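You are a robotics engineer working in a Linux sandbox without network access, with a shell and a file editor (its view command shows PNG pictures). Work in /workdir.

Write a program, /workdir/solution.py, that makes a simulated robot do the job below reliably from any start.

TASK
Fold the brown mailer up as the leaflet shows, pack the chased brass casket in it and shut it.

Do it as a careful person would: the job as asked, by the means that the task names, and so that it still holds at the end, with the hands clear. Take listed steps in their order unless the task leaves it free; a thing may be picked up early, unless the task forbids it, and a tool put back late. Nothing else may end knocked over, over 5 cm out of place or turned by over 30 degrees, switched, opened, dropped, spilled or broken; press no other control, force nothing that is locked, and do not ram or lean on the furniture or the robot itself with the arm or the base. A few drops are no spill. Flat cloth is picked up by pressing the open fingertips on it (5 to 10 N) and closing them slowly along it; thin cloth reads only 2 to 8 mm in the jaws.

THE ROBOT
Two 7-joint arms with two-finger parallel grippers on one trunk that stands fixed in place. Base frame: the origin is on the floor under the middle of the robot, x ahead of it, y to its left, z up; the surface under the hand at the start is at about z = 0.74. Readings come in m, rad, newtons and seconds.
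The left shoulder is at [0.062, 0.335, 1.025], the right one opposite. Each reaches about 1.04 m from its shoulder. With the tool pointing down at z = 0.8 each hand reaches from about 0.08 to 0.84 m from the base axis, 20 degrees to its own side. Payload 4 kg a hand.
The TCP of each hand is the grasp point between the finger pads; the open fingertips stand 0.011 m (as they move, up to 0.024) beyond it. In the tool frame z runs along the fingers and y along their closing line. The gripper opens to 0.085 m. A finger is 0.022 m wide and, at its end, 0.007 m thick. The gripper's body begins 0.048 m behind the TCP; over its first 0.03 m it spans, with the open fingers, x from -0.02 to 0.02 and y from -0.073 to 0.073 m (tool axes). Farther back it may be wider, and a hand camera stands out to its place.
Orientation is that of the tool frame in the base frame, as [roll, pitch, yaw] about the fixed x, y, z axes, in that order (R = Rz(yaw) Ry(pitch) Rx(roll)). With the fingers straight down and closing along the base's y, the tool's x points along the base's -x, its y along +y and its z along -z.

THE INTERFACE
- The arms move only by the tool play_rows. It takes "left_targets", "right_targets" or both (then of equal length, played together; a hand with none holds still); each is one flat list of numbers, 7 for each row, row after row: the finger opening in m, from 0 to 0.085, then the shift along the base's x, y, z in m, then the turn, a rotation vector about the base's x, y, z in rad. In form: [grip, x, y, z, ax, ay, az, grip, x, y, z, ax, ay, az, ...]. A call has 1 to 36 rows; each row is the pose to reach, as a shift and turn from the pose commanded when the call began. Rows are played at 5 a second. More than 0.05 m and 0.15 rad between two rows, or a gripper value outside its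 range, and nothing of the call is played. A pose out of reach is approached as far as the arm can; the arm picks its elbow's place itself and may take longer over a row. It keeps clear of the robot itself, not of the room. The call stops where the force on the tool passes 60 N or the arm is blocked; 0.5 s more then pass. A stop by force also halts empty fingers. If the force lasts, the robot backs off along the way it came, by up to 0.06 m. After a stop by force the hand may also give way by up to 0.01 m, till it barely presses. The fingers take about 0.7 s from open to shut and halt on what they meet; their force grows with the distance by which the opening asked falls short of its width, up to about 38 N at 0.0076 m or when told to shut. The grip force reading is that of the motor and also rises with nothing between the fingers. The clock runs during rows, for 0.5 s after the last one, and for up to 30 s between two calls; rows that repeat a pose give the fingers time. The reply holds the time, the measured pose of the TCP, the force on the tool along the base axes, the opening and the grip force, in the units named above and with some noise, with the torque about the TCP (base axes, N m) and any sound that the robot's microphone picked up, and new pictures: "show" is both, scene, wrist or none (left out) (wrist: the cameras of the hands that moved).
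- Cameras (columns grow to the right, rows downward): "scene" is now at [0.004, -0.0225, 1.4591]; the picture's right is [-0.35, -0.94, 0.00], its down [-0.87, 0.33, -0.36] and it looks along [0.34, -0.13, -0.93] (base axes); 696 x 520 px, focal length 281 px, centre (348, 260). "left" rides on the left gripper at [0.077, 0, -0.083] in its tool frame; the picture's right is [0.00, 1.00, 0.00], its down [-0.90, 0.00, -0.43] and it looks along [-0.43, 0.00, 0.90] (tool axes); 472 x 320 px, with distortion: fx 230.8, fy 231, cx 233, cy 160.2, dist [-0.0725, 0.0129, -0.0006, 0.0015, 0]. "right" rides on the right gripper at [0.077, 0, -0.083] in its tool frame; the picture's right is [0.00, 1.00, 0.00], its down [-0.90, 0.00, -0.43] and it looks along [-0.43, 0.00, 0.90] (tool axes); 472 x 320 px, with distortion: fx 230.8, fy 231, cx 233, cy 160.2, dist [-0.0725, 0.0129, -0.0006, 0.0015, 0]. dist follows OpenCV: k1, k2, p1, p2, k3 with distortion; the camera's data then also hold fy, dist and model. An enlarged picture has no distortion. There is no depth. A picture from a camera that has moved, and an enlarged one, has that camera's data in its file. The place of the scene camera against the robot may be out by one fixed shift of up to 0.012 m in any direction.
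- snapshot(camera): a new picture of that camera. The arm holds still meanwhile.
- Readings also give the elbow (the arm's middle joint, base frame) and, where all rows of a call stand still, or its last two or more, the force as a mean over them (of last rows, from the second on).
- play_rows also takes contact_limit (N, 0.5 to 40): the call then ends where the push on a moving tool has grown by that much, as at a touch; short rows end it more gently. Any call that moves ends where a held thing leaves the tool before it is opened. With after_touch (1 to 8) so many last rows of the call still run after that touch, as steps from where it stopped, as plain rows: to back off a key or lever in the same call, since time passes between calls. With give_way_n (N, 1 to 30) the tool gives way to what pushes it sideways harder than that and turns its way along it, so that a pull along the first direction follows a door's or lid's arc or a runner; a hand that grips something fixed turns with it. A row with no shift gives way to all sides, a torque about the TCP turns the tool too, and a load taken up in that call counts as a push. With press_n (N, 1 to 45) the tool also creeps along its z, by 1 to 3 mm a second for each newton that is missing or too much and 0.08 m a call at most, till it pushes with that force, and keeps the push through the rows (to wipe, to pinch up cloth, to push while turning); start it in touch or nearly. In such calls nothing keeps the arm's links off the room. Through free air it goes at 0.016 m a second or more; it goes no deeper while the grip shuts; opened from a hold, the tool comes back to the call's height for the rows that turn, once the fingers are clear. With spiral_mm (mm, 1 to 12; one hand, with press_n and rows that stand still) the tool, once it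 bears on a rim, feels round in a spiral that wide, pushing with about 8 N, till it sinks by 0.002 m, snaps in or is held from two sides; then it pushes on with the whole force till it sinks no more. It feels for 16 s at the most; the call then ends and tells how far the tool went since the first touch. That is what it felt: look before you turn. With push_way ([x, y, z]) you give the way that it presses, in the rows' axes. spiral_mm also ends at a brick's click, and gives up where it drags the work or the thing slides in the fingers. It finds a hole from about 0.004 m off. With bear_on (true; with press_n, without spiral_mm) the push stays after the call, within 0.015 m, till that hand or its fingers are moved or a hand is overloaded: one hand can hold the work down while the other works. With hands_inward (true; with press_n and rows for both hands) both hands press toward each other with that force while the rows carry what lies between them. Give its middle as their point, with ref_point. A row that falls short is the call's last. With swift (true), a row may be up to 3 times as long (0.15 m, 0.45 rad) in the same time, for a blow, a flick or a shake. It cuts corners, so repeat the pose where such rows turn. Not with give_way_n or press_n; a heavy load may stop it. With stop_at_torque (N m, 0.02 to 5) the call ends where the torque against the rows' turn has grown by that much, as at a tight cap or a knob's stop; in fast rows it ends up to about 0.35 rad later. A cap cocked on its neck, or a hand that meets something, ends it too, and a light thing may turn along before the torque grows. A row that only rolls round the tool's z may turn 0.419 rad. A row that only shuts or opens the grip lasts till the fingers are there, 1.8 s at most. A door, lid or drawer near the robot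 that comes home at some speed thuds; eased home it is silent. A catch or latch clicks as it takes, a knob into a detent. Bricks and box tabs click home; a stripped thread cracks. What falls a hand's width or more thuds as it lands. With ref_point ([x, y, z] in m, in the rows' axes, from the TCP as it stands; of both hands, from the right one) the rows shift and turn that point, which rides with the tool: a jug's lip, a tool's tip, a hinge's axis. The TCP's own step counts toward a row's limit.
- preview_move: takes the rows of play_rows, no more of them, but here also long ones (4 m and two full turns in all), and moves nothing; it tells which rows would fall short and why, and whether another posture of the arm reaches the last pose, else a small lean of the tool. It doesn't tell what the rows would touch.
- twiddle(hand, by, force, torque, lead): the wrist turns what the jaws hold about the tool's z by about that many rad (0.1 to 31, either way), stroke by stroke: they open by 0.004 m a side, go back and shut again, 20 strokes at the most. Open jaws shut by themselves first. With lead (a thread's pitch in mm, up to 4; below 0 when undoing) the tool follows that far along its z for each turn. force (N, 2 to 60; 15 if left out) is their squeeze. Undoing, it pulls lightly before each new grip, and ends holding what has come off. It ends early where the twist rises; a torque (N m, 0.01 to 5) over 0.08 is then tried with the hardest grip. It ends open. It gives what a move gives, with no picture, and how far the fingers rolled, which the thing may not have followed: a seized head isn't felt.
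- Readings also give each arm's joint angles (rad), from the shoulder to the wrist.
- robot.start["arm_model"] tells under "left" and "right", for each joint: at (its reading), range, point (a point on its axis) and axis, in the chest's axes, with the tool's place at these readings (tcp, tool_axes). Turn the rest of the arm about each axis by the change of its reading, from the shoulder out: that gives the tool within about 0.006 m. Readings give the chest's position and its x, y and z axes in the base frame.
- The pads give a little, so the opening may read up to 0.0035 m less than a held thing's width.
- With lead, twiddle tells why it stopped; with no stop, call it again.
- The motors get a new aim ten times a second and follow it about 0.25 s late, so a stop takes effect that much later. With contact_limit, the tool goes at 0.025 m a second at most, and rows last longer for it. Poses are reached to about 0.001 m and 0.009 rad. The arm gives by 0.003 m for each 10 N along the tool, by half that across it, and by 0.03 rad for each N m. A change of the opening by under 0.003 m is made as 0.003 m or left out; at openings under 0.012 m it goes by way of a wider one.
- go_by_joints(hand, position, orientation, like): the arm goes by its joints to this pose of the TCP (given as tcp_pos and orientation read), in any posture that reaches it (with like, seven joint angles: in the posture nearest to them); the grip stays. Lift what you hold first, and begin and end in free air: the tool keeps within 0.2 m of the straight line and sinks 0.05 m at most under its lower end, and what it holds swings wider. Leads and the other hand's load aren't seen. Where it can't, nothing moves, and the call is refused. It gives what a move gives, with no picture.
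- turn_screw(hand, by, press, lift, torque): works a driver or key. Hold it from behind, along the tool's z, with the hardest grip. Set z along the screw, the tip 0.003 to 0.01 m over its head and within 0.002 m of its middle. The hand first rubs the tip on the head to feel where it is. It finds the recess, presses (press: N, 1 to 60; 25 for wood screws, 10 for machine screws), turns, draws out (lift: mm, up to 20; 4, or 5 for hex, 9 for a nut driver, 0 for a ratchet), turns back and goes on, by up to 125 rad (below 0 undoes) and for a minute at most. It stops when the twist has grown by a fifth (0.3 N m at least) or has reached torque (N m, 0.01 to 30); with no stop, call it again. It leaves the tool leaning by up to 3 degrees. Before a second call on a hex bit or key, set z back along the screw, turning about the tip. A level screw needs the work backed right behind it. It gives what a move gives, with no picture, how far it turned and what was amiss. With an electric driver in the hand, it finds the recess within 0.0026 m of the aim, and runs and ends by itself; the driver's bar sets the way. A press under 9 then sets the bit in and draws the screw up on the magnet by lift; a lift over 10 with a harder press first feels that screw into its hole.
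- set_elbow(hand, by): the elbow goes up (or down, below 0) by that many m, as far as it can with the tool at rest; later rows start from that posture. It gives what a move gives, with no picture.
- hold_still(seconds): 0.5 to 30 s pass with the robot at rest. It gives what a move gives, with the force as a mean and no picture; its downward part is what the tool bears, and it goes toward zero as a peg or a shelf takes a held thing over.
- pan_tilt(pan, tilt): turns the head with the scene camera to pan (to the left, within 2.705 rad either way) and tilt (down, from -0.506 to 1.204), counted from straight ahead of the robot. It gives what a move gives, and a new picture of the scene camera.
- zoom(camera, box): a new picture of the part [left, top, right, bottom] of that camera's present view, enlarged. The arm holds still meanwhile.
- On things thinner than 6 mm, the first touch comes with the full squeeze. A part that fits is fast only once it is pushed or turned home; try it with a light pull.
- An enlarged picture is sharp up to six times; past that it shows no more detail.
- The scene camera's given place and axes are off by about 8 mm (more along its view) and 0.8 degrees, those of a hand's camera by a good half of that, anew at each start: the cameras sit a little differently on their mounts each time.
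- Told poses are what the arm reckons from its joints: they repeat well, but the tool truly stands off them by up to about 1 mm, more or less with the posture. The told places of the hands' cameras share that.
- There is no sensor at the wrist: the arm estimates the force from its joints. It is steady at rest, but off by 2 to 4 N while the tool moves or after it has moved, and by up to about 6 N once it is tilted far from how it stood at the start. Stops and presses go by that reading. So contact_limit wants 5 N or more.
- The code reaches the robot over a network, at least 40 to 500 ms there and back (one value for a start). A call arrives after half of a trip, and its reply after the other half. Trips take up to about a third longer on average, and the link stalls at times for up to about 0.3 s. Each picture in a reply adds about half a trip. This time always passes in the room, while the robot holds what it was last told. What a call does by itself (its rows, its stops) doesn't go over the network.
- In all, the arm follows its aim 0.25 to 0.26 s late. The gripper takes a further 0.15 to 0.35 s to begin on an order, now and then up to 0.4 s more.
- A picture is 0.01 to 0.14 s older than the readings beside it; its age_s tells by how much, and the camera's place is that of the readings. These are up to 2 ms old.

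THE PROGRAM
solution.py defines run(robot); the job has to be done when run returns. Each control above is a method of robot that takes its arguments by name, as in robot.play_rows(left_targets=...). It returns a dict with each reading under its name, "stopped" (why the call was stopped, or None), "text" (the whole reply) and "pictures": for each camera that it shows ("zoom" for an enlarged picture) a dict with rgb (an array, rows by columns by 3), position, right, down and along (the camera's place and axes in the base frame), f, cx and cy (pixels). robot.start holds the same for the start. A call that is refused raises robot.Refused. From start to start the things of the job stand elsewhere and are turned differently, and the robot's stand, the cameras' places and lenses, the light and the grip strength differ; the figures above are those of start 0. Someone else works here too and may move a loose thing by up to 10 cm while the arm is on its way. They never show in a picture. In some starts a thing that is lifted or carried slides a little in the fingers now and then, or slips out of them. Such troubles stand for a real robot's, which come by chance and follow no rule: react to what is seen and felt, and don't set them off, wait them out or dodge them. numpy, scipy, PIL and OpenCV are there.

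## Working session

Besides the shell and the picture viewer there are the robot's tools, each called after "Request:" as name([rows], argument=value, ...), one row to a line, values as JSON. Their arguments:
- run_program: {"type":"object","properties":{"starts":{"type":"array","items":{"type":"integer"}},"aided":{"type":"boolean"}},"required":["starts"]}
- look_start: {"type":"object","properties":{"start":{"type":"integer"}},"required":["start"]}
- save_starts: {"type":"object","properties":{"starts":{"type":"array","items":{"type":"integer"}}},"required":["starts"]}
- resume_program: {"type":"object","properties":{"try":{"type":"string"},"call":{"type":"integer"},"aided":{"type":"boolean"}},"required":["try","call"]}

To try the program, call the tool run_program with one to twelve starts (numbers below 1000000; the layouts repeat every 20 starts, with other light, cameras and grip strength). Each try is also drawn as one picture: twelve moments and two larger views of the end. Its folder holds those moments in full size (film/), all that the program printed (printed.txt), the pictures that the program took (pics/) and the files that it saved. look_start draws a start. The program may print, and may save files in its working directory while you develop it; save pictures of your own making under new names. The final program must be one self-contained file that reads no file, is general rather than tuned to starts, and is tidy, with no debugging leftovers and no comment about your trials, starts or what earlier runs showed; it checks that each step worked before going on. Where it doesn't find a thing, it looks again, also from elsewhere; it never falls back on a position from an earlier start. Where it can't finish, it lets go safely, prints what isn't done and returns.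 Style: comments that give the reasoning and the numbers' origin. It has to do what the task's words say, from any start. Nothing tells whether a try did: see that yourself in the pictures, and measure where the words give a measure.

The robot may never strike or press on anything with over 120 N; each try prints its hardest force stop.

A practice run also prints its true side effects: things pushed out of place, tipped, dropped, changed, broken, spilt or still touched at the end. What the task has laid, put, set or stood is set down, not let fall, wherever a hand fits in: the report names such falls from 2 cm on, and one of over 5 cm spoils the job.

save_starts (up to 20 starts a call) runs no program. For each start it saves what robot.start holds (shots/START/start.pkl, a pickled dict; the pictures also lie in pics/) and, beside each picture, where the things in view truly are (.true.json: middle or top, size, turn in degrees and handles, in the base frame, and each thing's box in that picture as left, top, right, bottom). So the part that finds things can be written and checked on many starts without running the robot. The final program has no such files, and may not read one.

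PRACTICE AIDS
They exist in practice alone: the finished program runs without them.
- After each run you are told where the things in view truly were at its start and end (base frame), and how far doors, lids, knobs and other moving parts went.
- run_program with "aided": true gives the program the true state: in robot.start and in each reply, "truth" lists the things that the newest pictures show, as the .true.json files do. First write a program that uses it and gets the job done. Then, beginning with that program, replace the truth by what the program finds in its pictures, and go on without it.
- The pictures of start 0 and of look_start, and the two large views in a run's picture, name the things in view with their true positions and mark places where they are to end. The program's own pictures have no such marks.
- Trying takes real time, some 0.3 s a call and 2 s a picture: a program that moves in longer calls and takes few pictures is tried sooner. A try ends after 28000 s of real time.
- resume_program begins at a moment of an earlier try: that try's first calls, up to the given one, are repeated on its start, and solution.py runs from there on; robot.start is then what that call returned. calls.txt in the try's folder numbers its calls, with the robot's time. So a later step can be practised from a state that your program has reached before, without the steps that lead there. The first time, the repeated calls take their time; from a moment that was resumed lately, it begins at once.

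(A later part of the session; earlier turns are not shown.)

View /workdir/pics/m.png

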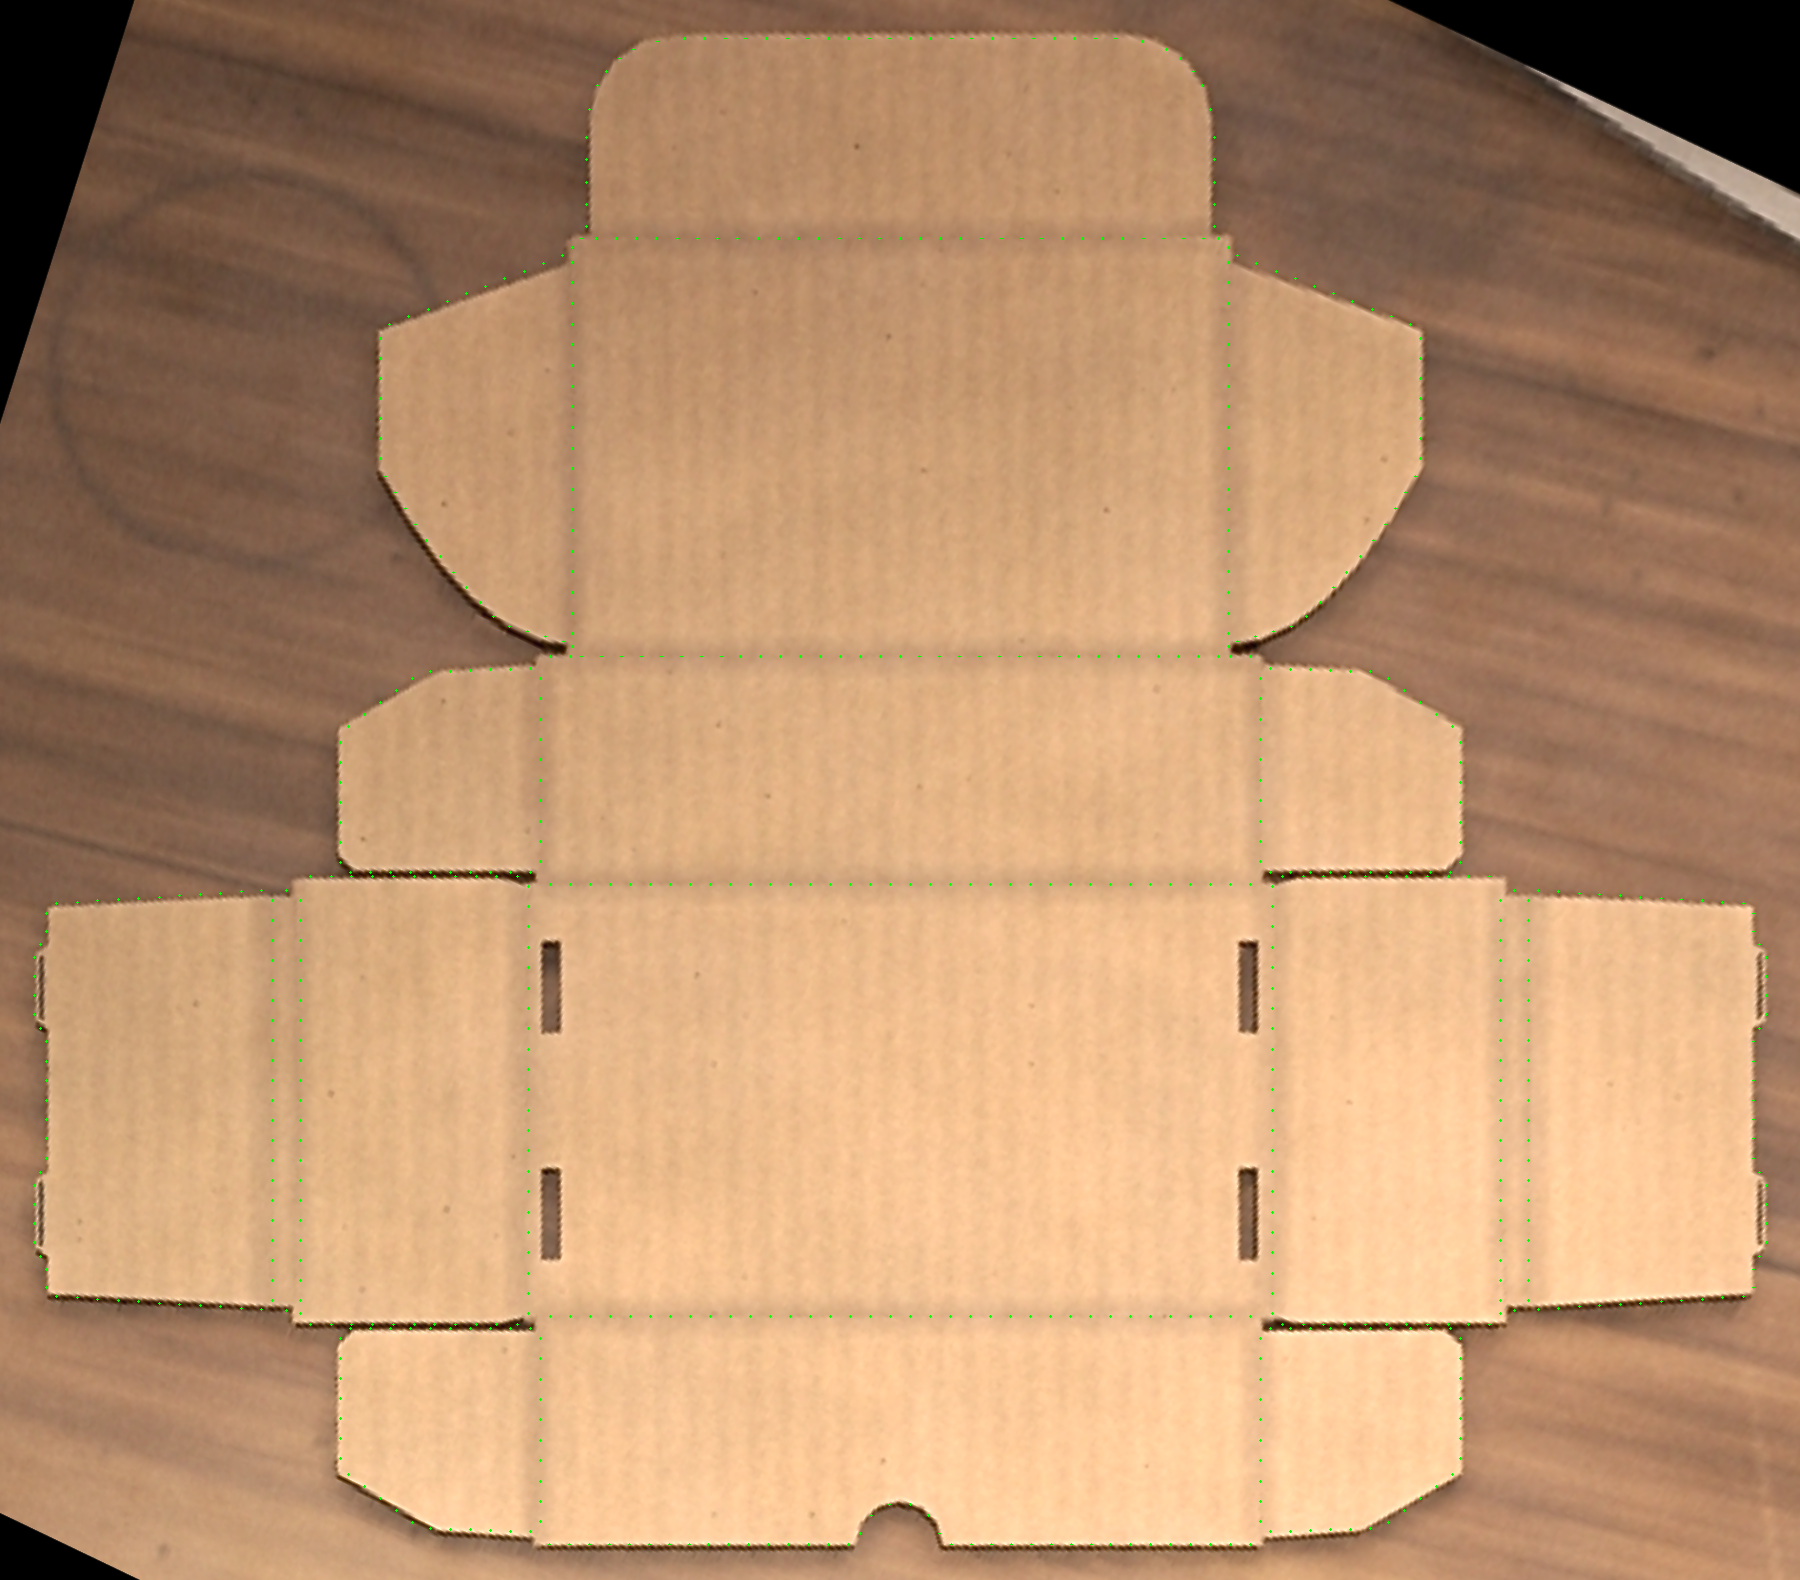

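```bash
cd /workdir && ls && ls src dev
```

```text
dev
geo.py
pics
runs
shots
solution.py
src
start0
dev:
b.sh
e1.py
e10.py
e11.py
e12.py
e13.py
e14.py
e2.py
e3.py
e4.py
e5.py
e6.py
e7.py
e8.py
e9.py
kin.py
lib.py
lib2.py
mk.sh
r.py
s2.py
s3.py
s4.py
s5.py
sh2.sh
show.sh
st.py
t1.py
t2.py
tools.py
v1.py
vt.py

src:
a_base.py
b_vision.py
z_collect.py
```

```bash
cd /workdir && cat src/a_base.py && cat src/b_vision.py
```

```text
"""Fold a roll-end mailer (FEFCO 0427) as its leaflet shows, pack the casket and shut the lid.

Lengths are in mm and angles in degrees, except in the calls to the robot. The mailer's own frame has
u to its right, v toward its lid and w up from the table, with the origin under the middle of its base.
A side is +1 (right) or -1 (left), an end +1 (back) or -1 (front).
"""
import re
from collections import namedtuple

import cv2
import numpy as np
from scipy.spatial.transform import Rotation

TABLE = 740.0                    # height of the table top
CARD = 2.8                       # thickness of the board; its creases lie half way up
CASKET = np.array([92.0, 52.0, 31.0])
HAND = {1: "right", -1: "left"}
END = {1: "back", -1: "front"}
EX, EY, EZ = np.eye(3)


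class Setback(Exception):
    """A step did not go as planned."""


# ---------------------------------------------------------------- geometry

def sin(a):
    return np.sin(np.radians(a))


def cos(a):
    return np.cos(np.radians(a))


def polar(a):
    return np.array([cos(a), sin(a)])


def unit(v):
    return np.asarray(v, float) / np.linalg.norm(v)


def wrap(a, period=360.0):
    return (a + period / 2) % period - period / 2


def turn(axis, a=1.0):
    """Rotation by a degrees about an axis; the axis' length scales the angle."""
    return Rotation.from_rotvec(np.asarray(axis, float) * np.radians(a)).as_matrix()


def rotvec(R):
    return Rotation.from_matrix(R).as_rotvec()


def aim(z, x):
    """Tool axes with the fingers along z and the camera on the side of x."""
    z = unit(z)
    x = unit(x - z * np.dot(x, z))
    return np.column_stack([x, np.cross(z, x), z])


def down(roll=0.0, front=0.0, right=0.0):
    """Fingers down, closing along u, camera toward the robot; then rolled anticlockwise and leant,
    wrist first, toward the mailer's front and right."""
    return turn(EX, front) @ turn(EY, right) @ turn(EZ, roll) @ aim(-EZ, -EY)


def blend(keys, n):
    """The first key and n even steps from each key to the next."""
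    keys = np.array(keys, float)
    return [keys[0]] + [a + (b - a) * t for a, b in zip(keys, keys[1:]) for t in np.arange(1, n + 1) / n]


def reach_of(opening):
    """How far the fingertips stand beyond the TCP: they swing forward as they shut."""
    return np.interp(opening, [20, 35, 50, 70, 85], [24.4, 23.2, 21.3, 16.8, 11.3])


class Pose(namedtuple("Pose", "tcp R opening")):
    @property
    def tip(self):
        return self.tcp + self.R[:, 2] * reach_of(self.opening)

    def moved(self, shift):
        return self._replace(tcp=self.tcp + shift)

    def opened(self, opening):
        return self._replace(opening=opening)


class Frame:
    """A place on the table: x, y and the turn of its u axis in the robot's base frame."""

    def __init__(self, x, y, yaw):
        self.place = np.array([x, y, yaw], float)
        self.origin = np.array([x, y, TABLE])
        self.R = turn(EZ, yaw)

    def world(self, points):
        return self.origin + np.asarray(points, float) @ self.R.T

    def local(self, points):
        return (points - self.origin) @ self.R

    def tip(self, point, R, opening=0.0):
        """The pose that puts the middle between the fingertips at a point of this frame."""
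        R = self.R @ R
        return Pose(self.world(point) - R[:, 2] * reach_of(opening), R, opening)


# ---------------------------------------------------------------- the arms

class Arms:
    """Plays absolute poses; the robot wants them relative to the pose last commanded."""

    def __init__(self, robot):
        self.robot = robot
        self.reply = robot.start
        self.sent = {h: self.measured(h) for h in HAND.values()}
        self.clicks = 0

    def call(self, name, **arguments):
        try:
            reply = getattr(self.robot, name)(**arguments)
        except self.robot.Refused as why:
            raise Setback(f"{name} was refused: {why}") from why
        if "left_tcp_pos" in reply:
            self.reply = reply
        for heard in re.findall(r"heard:(.*)", reply["text"]):
            self.clicks += heard.count("click")
        return reply

    def measured(self, hand):
        R = Rotation.from_euler("xyz", self.reply[hand + "_orientation"]).as_matrix()
        return Pose(np.array(self.reply[hand + "_tcp_pos"]) * 1000, R, self.opening(hand))

    def opening(self, hand):
        return float(np.clip(self.reply[hand + "_opening"] * 1000, 0, 85))

    def resync(self, hand):
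        self.sent[hand] = self.measured(hand).opened(self.sent[hand].opening)

    def wait(self, seconds):
        return self.call("hold_still", seconds=seconds)

    def rows(self, hand, poses, step):
        """Straight lines through the poses, within the robot's 0.15 rad a row."""
        rows, a = [], self.sent[hand]
        for b in poses:
            swing = rotvec(b.R @ a.R.T)
            n = max(1, int(np.ceil(max(np.linalg.norm(b.tcp - a.tcp) / step, np.linalg.norm(swing) / 0.14))))
            rows += [Pose(a.tcp + (b.tcp - a.tcp) * t, turn(swing, np.degrees(t)) @ a.R,
                          a.opening + (b.opening - a.opening) * t) for t in np.arange(1, n + 1) / n]
            a = b
        return rows

    def go(self, paths, step=40.0, holding=False, **options):
        """Takes each hand through its poses, step mm a row. True if a touch ended the move."""
        rows = {h: self.rows(h, poses, step) for h, poses in paths.items()}
        total = max(len(r) for r in rows.values())
        rows = {h: r + r[-1:] * (total - len(r)) for h, r in rows.items()}
        done = 0
        while done < total:
            batch = {h: r[done:done + 36] for h, r in rows.items()}
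            targets = {h + "_targets": [float(x) for p in r for x in (
                np.clip(p.opening, 0, 85) / 1000, *(p.tcp - self.sent[h].tcp) / 1000,
                *rotvec(p.R @ self.sent[h].R.T))] for h, r in batch.items()}
            reply = self.call("play_rows", **targets, **options)
            for h, r in batch.items():
                self.sent[h] = r[-1]
            why = reply["stopped"] or ("a pose is out of reach" if "out of reach" in reply["text"] else None)
            if why:
                for h in rows:
                    self.resync(h)
                if "contact_limit" in options and "as was asked" in why:
                    return True
                row = re.search(r"row (\d+)", why)
                if holding or "left the tool" not in why or not row:
                    raise Setback(why)
                # Springy card that slips off a finger reads as a lost load: go on from there.
                rest = {h: r[min(done + int(row[1]), total) - 1:] for h, r in rows.items()}
                return self.go(rest, step, **options)
            if "press_n" in options:
                # The commanded pose has crept down, to 0.3 mm a newton under the measured one.
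                for h in rows:
                    sunk = self.measured(h).tcp[2] - self.sent[h].tcp[2] - 0.3 * options["press_n"]
                    self.sent[h] = self.sent[h].moved(EZ * sunk)
            done += 36
        return False

    def move(self, hand, poses, step=40.0, **options):
        return self.go({hand: poses}, step, **options)

    def grip(self, hand, opening, rows=4, **options):
        """Opens or shuts on the spot; what the fingers then read."""
        self.move(hand, [self.sent[hand].opened(opening)] * rows, **options)
        return self.opening(hand)

    def press(self, hand, newtons, rows=4, **options):
        self.move(hand, [self.sent[hand]] * rows, press_n=newtons, push_way=[0, 0, -1], **options)

    def lift(self, *hands, by=30.0):
        """Straight up off a press, which leaves the commanded pose unknown until the hand is free."""
        self.go({h: [self.sent[h].moved(EZ * by)] for h in hands}, 10)
        for h in hands:
            self.resync(h)

    def insist(self, hand, pose):
        """The arm gives under a sideways load: command past the pose until the tip is there."""
        for _ in range(3):
            lag = pose.tip - self.measured(hand).opened(pose.opening).tip
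            if np.linalg.norm(lag) < 1.2:
                break
            past = self.sent[hand].tcp - pose.tcp + 1.25 * lag
            self.move(hand, [pose.moved(past * min(1, 22 / np.linalg.norm(past)))], 4)


# ---------------------------------------------------------------- the mailer's shape

Panel = namedtuple("Panel", "parent hinge out outline")


def blank_panels():
    """The flat blank as measured in pictures: each panel's parent, a point of its crease, the way
    from that crease into it, and its outline."""
    def both(half):
        return half + [(-u, v) for u, v in half[::-1]]

    notch = [(10.5 * sin(a), -111 + 10.5 * cos(a)) for a in (0, 30, 60, 90)]
    corner = [(56.5 + 22 * cos(a), 243.5 + 22 * sin(a)) for a in (0, 22, 45, 68, 90)]
    panels = {
        "base": Panel(None, (0, 0), (0, 1), both([(93, -54), (93, 54)])),
        "front wall": Panel("base", (0, -54), (0, -1), both(notch + [(90, -111), (90, -54)])),
        "back wall": Panel("base", (0, 54), (0, 1), both([(90, 54), (90, 111)])),
        "lid": Panel("back wall", (0, 111), (0, 1), both([(82, 111), (82, 215.5)])),
        "tuck": Panel("lid", (0, 215.5), (0, 1), both([(78.5, 215.5)] + corner)),
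    }
    inner = [(157, 52.5), (213.4, 49), (213.4, 40), (216.5, 38), (216.5, 19), (213.4, 17)]
    wing = [(82, 114), (100, 119), (110, 130), (120, 142), (130, 158), (130, 193), (82, 212)]
    for s, side in HAND.items():
        def add(name, parent, u, outline):
            panels[f"{side} {name}"] = Panel(parent, (s * u, 0), (s, 0), [(s * a, b) for a, b in outline])

        for e, end in END.items():
            add(f"{end} ear", f"{end} wall", 90,
                [(u, e * v) for u, v in ((90, 57), (140, 57), (140, 92), (120, 107), (90, 108))])
        add("outer wall", "base", 93, [(93, 56), (150, 56), (150, -56), (93, -56)])
        add("wall top", f"{side} outer wall", 150, [(150, 52.5), (157, 52.5), (157, -52.5), (150, -52.5)])
        add("inner wall", f"{side} wall top", 157, inner + [(u, -v) for u, v in inner[::-1]])
        add("wing", "lid", 82, wing)
    return panels


class Shape:
    """The jointed blank. Its state is x, y, yaw and then the fold of each panel against its parent."""

    def __init__(self):
        self.panels = blank_panels()
        self.names = list(self.panels)
        self.parent = [self.names.index(p.parent) if p.parent else -1 for p in self.panels.values()]
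        self.hinge = np.array([(*p.hinge, CARD / 2) for p in self.panels.values()])
        self.axis = np.array([np.cross((*p.out, 0), EZ) for p in self.panels.values()])
        self.map = np.full((600, 600), 255, np.uint8)       # which panel lies where, 1 mm a cell
        for k, p in enumerate(self.panels.values()):
            cv2.fillPoly(self.map, [np.int32((np.array(p.outline) + 300) * 16)], k, shift=4)
        samples = []
        for k, p in enumerate(self.panels.values()):
            ring = np.array(p.outline, float)
            for a, b in zip(ring, np.roll(ring, -1, 0)):
                n = int(np.linalg.norm(b - a) / 5 + 0.3)
                for t in (np.arange(n) + 0.5) / max(n, 1):
                    point, along = a + (b - a) * t, unit(b - a)
                    out = np.array([along[1], -along[0]])
                    out *= -1 if self.panel_at(point + 2.5 * out) == k else 1
                    beyond = self.panel_at(point + 2.5 * out)
                    if beyond == 255 or self.parent[beyond] != k:   # a crease counts with its child only
                        samples.append((k, beyond == self.parent[k], *point, CARD / 2, *along, 0, *out, 0))
        samples = np.array(samples)
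        self.owner, self.crease = samples[:, 0].astype(int), samples[:, 1] > 0
        self.points, self.along, self.out = np.split(samples[:, 2:], 3, 1)

    def index(self, name):
        return 2 + self.names.index(name)

    def panel_at(self, points):
        cell = np.clip(np.rint(points[..., :2] + 300), 0, 599).astype(int)
        return self.map[cell[..., 1], cell[..., 0]]

    def placed(self, state):
        """Rotation and shift that take each panel from the flat blank to where it is."""
        folds = Rotation.from_rotvec(self.axis * np.radians(state[2:, None])).as_matrix()
        frame = Frame(*state[:3])
        R, t = [frame.R], [frame.origin]
        for fold, parent, hinge in list(zip(folds, self.parent, self.hinge))[1:]:
            R.append(R[parent] @ fold)
            t.append(t[parent] + R[parent] @ (hinge - fold @ hinge))
        return np.array(R), np.array(t)

    def world(self, placed, owner, points):
        return np.einsum("nij,nj->ni", placed[0][owner], points) + placed[1][owner]

    def edges(self, state, view):
        """The edge samples that a view shows: their numbers, places on the flat blank, places in
        the room and directions."""
        R, t = placed = self.placed(state)
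        eye = np.einsum("kji,kj->ki", R, view.eye - t)      # the camera as each panel sees it
        to_eye = eye[self.owner] - self.points
        # Where the cut face turns away, the edge seen is that of the nearer skin.
        skin = self.crease | (np.sum(to_eye * self.out, 1) < 0)
        flat = self.points + np.outer(skin * np.sign(to_eye[:, 2]) * CARD / 2, EZ)
        points = self.world(placed, self.owner, flat)
        shown = view.shows(points) & ~(self.crease & (abs(state[2 + self.owner]) < 30))
        for k in range(len(R)):
            local = (points - t[k]) @ R[k]
            ray = eye[k] - local
            part = (CARD / 2 - local[:, 2]) / np.where(abs(ray[:, 2]) > 1e-6, ray[:, 2], 1e-6)
            between = (part * np.linalg.norm(ray, axis=1) > 4) & (part < 1) & (self.owner != k)
            shown &= ~(between & (self.panel_at(local + part[:, None] * ray) == k))
        chosen = np.flatnonzero(shown)
        along = np.einsum("nij,nj->ni", R[self.owner[chosen]], self.along[chosen])
        return chosen, flat[chosen], points[chosen], along


# ---------------------------------------------------------------- pictures

def sample(image, pixels):
    """An image's values at any array of pixel positions."""
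    flat = np.float32(pixels).reshape(-1, 2)
    padded = np.resize(flat, (len(flat) // 4096 + 1, 4096, 2))
    values = cv2.remap(image, padded, None, cv2.INTER_LINEAR)
    return values.reshape(-1, *image.shape[2:])[:len(flat)].reshape(*pixels.shape[:-1], *image.shape[2:])


def arm_spheres(arms, camera):
    """Centres and radii of balls that cover what of the robot can stand in a camera's way."""
    balls = []
    for hand in HAND.values():
        tcp, R, opening = pose = arms.measured(hand)
        rods = [(pose.tip + R @ (0, s * (opening / 2 + 4), -8), tcp + R @ (0, s * 52, -55), 17) for s in HAND]
        if hand != camera:
            wrist, elbow = tcp + R @ (0, 0, -315), np.array(arms.reply[hand + "_elbow"]) * 1000
            rods += [(tcp + R @ (0, -50, -70), tcp + R @ (0, 50, -70), 28), (tcp + R @ (0, 0, -95), wrist, 55),
                     (tcp + R @ (75, 0, -95), tcp + R @ (45, 0, -160), 42), (wrist, elbow, 60)]
        for a, b, r in rods:
            balls += [(*p, r) for p in np.linspace(a, b, int(np.linalg.norm(b - a) / r * 1.5) + 2)]
    return np.array(balls)


class View:
    """An enlarged (so undistorted) picture, with the correction of its camera's told place."""

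    def __init__(self, camera, picture, balls):
        self.camera, self.balls = camera, balls
        self.log = np.log(np.float32(picture["rgb"]) + 8)   # contrast then does not depend on the light
        self.f, self.centre = picture["f"], np.array([picture["cx"], picture["cy"]]) - 0.5
        self.told = (np.array(picture["position"]) * 1000,
                     np.array([picture["right"], picture["down"], picture["along"]]).T)
        self.tensors = {}
        self.correct(np.zeros(6))

    def correct(self, error):
        eye, axes = self.told
        self.eye, self.axes = eye + axes @ error[:3], axes @ turn(error[3:])

    def project(self, points):
        d = (points - self.eye) @ self.axes
        return self.centre + self.f * d[..., :2] / np.maximum(d[..., 2:], 1)

    def shows(self, points):
        pixels = self.project(points)
        shown = np.all((pixels > 4) & (pixels < np.array(self.log.shape[1::-1]) - 5), -1)
        ray = points - self.eye
        far = np.linalg.norm(ray, axis=-1)
        for ball in self.balls:
            centre = ball[:3] - self.eye
            depth = ray @ centre / far
            shown &= (centre @ centre - depth ** 2 > ball[3] ** 2) | (depth > far + ball[3]) | (depth < 0)
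        return shown

    def across(self, points, along):
        """Pixels of edge samples, the unit normals of their edges, and pixels per mm there."""
        pixels = self.project(points)
        step = self.project(points + along) - pixels
        normals = step[..., ::-1] * (1, -1) / (np.linalg.norm(step, axis=-1, keepdims=True) + 1e-9)
        return pixels, normals, self.f / np.linalg.norm(points - self.eye, axis=-1)

    def contrast(self, pixels, normals, blur):
        """From 0 to 1, how plain an edge with these normals is, in the picture blurred by so many pixels."""
        blur = max(0.5, 2 ** (round(2 * np.log2(blur)) / 2))
        if blur not in self.tensors:
            dy, dx = np.gradient(cv2.GaussianBlur(self.log, (0, 0), blur), axis=(0, 1))
            tensor = np.dstack([(dx * dx - dy * dy).mean(2), (2 * dx * dy).mean(2)]) * 2 * np.pi * (blur ** 2 + 1)
            self.tensors[blur] = cv2.GaussianBlur(np.float32(tensor), (0, 0), blur)
        tensor, (nx, ny) = sample(self.tensors[blur], pixels), np.moveaxis(normals, -1, 0)
        square = np.maximum(tensor[..., 0] * (nx * nx - ny * ny) + tensor[..., 1] * 2 * nx * ny, 0)
        return square / (square + 0.15 ** 2)                # wood grain stays under a step of 15 %

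    def plan(self, xs, ys, height=0.0):
        """The level plane so high over the table as seen from above (rows x, columns y), and what of it shows."""
        grid = np.dstack([*np.meshgrid(xs, ys, indexing="ij"), np.full((len(xs), len(ys)), TABLE + height)])
        return sample(self.log, self.project(grid)), self.shows(grid)


# ---------------------------------------------------------------- fitting the shape to pictures

def plainness(shape, state, views, blur):
    """Sample numbers and contrasts of all edges that the views should show; blur in mm."""
    numbers, values = [np.zeros(0, int)], [np.zeros(0)]
    for view in views:
        chosen, _, points, along = shape.edges(state, view)
        if len(chosen):
            pixels, normals, scale = view.across(points, along)
            numbers.append(chosen)
            values.append(view.contrast(pixels, normals, blur * np.median(scale)))
    return np.concatenate(numbers), np.concatenate(values)


def search_place(shape, state, view, span, swing, step):
    """Tries the shape, folded as it is, on a grid of places within span mm and swing degrees."""
    _, _, points, along = shape.edges(state, view)
    every = len(points) // 130 + 1
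    frame = Frame(*state[:3])
    points, along = frame.local(points[::every]), along[::every] @ frame.R
    steps = np.arange(-span, span + 1, step)
    shifts = np.stack(np.meshgrid(steps, steps, [0]), -1).reshape(-1, 1, 3)
    blur = 0.45 * step * view.f / np.linalg.norm(frame.origin - view.eye)
    best = (-1.0, state[:3])
    for yaw in state[2] + np.arange(-swing, swing + 0.1, step / 3):
        frame = Frame(*state[:2], yaw)
        pixels, normals, _ = view.across(frame.world(points) + shifts, along @ frame.R.T)
        score = view.contrast(pixels, normals, blur).sum(1)
        if score.max() > best[0]:
            best = (score.max(), frame.place + shifts[score.argmax(), 0])
    return np.r_[best[1], state[3:]]


def search_fold(shape, state, views, name, angles):
    """The angle of one crease at which the most of the shape's edges lie on edges in the pictures."""
    scores, state = [], state.copy()
    for state[shape.index(name)] in angles:
        scores.append(np.sum(plainness(shape, state, views, 1.2)[1] - 0.3))
    state[shape.index(name)] = angles[np.argmax(scores)]
    return state


def nearest_edges(shape, state, view, reach):
    """Pairs the shape's edge samples with the plainest nearby edges across them."""
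    chosen, flat, points, along = shape.edges(state, view)
    if len(chosen) < 10:
        return None
    pixels, normals, scale = view.across(points, along)
    steps = np.linspace(-2, 2, 41)
    lines = pixels[:, None] + (reach * scale[:, None] * steps)[..., None] * normals[:, None]
    profile = view.contrast(lines, normals[:, None], max(0.6, reach / 5) * np.median(scale))
    peaks = (profile[:, 1:-1] > profile[:, :-2]) & (profile[:, 1:-1] >= profile[:, 2:])
    merit = peaks * profile[:, 1:-1] * np.exp(-steps[1:-1] ** 2 / 2)
    rows, best = np.arange(len(chosen)), merit.argmax(1) + 1
    weight = profile[rows, best] * (merit.max(1) > 0.05)
    return shape.owner[chosen], flat, lines[rows, best], normals / scale[:, None], weight


def refine(shape, state, views, slack, errors=None, reaches=(6, 4, 2.5, 1.5, 1.2)):
    """Robust least squares of the state, which is trusted to within slack. With errors (for each
    camera a shift and a turn in its own axes) these are fitted too, and changed in place."""
    cameras = list(errors or ())
    prior = np.r_[state, np.zeros(6 * len(cameras))]
    slack = np.r_[slack, np.tile([10, 10, 10, 1, 1, 1], len(cameras))]
    x, free = np.concatenate([state] + [errors[c] for c in cameras]), np.flatnonzero(slack)

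    def unpack(x):
        for camera, error in zip(cameras, x[len(state):].reshape(-1, 6)):
            errors[camera] = error
            for view in views:
                if view.camera == camera:
                    view.correct(error)
        return x[:len(state)]

    def gaps(x, pairs):
        placed = shape.placed(unpack(x))
        return np.concatenate([np.sum((view.project(shape.world(placed, owner, flat)) - found) * normals, 1)
                               for view, (owner, flat, found, normals, _) in pairs])

    for reach in reaches:
        pairs = [(view, nearest_edges(shape, unpack(x), view, reach)) for view in views]
        pairs = [pair for pair in pairs if pair[1]]
        if not pairs:
            break
        gap, weight = gaps(x, pairs), np.concatenate([pair[1][4] for pair in pairs])
        J = np.column_stack([(gaps(x + 0.05 * e, pairs) - gap) / 0.05 for e in np.eye(len(x))[free]])
        change, hold = np.zeros(len(free)), 4 / slack[free] ** 2    # one sample is good to about 2 mm
        for _ in range(6):
            Jw = J.T * weight / (1 + ((gap + J @ change) / (0.5 * reach)) ** 2)
            change = np.linalg.solve(Jw @ J + np.diag(hold), hold * (prior - x)[free] - Jw @ gap)
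        x[free] += change
    return unpack(x)
```

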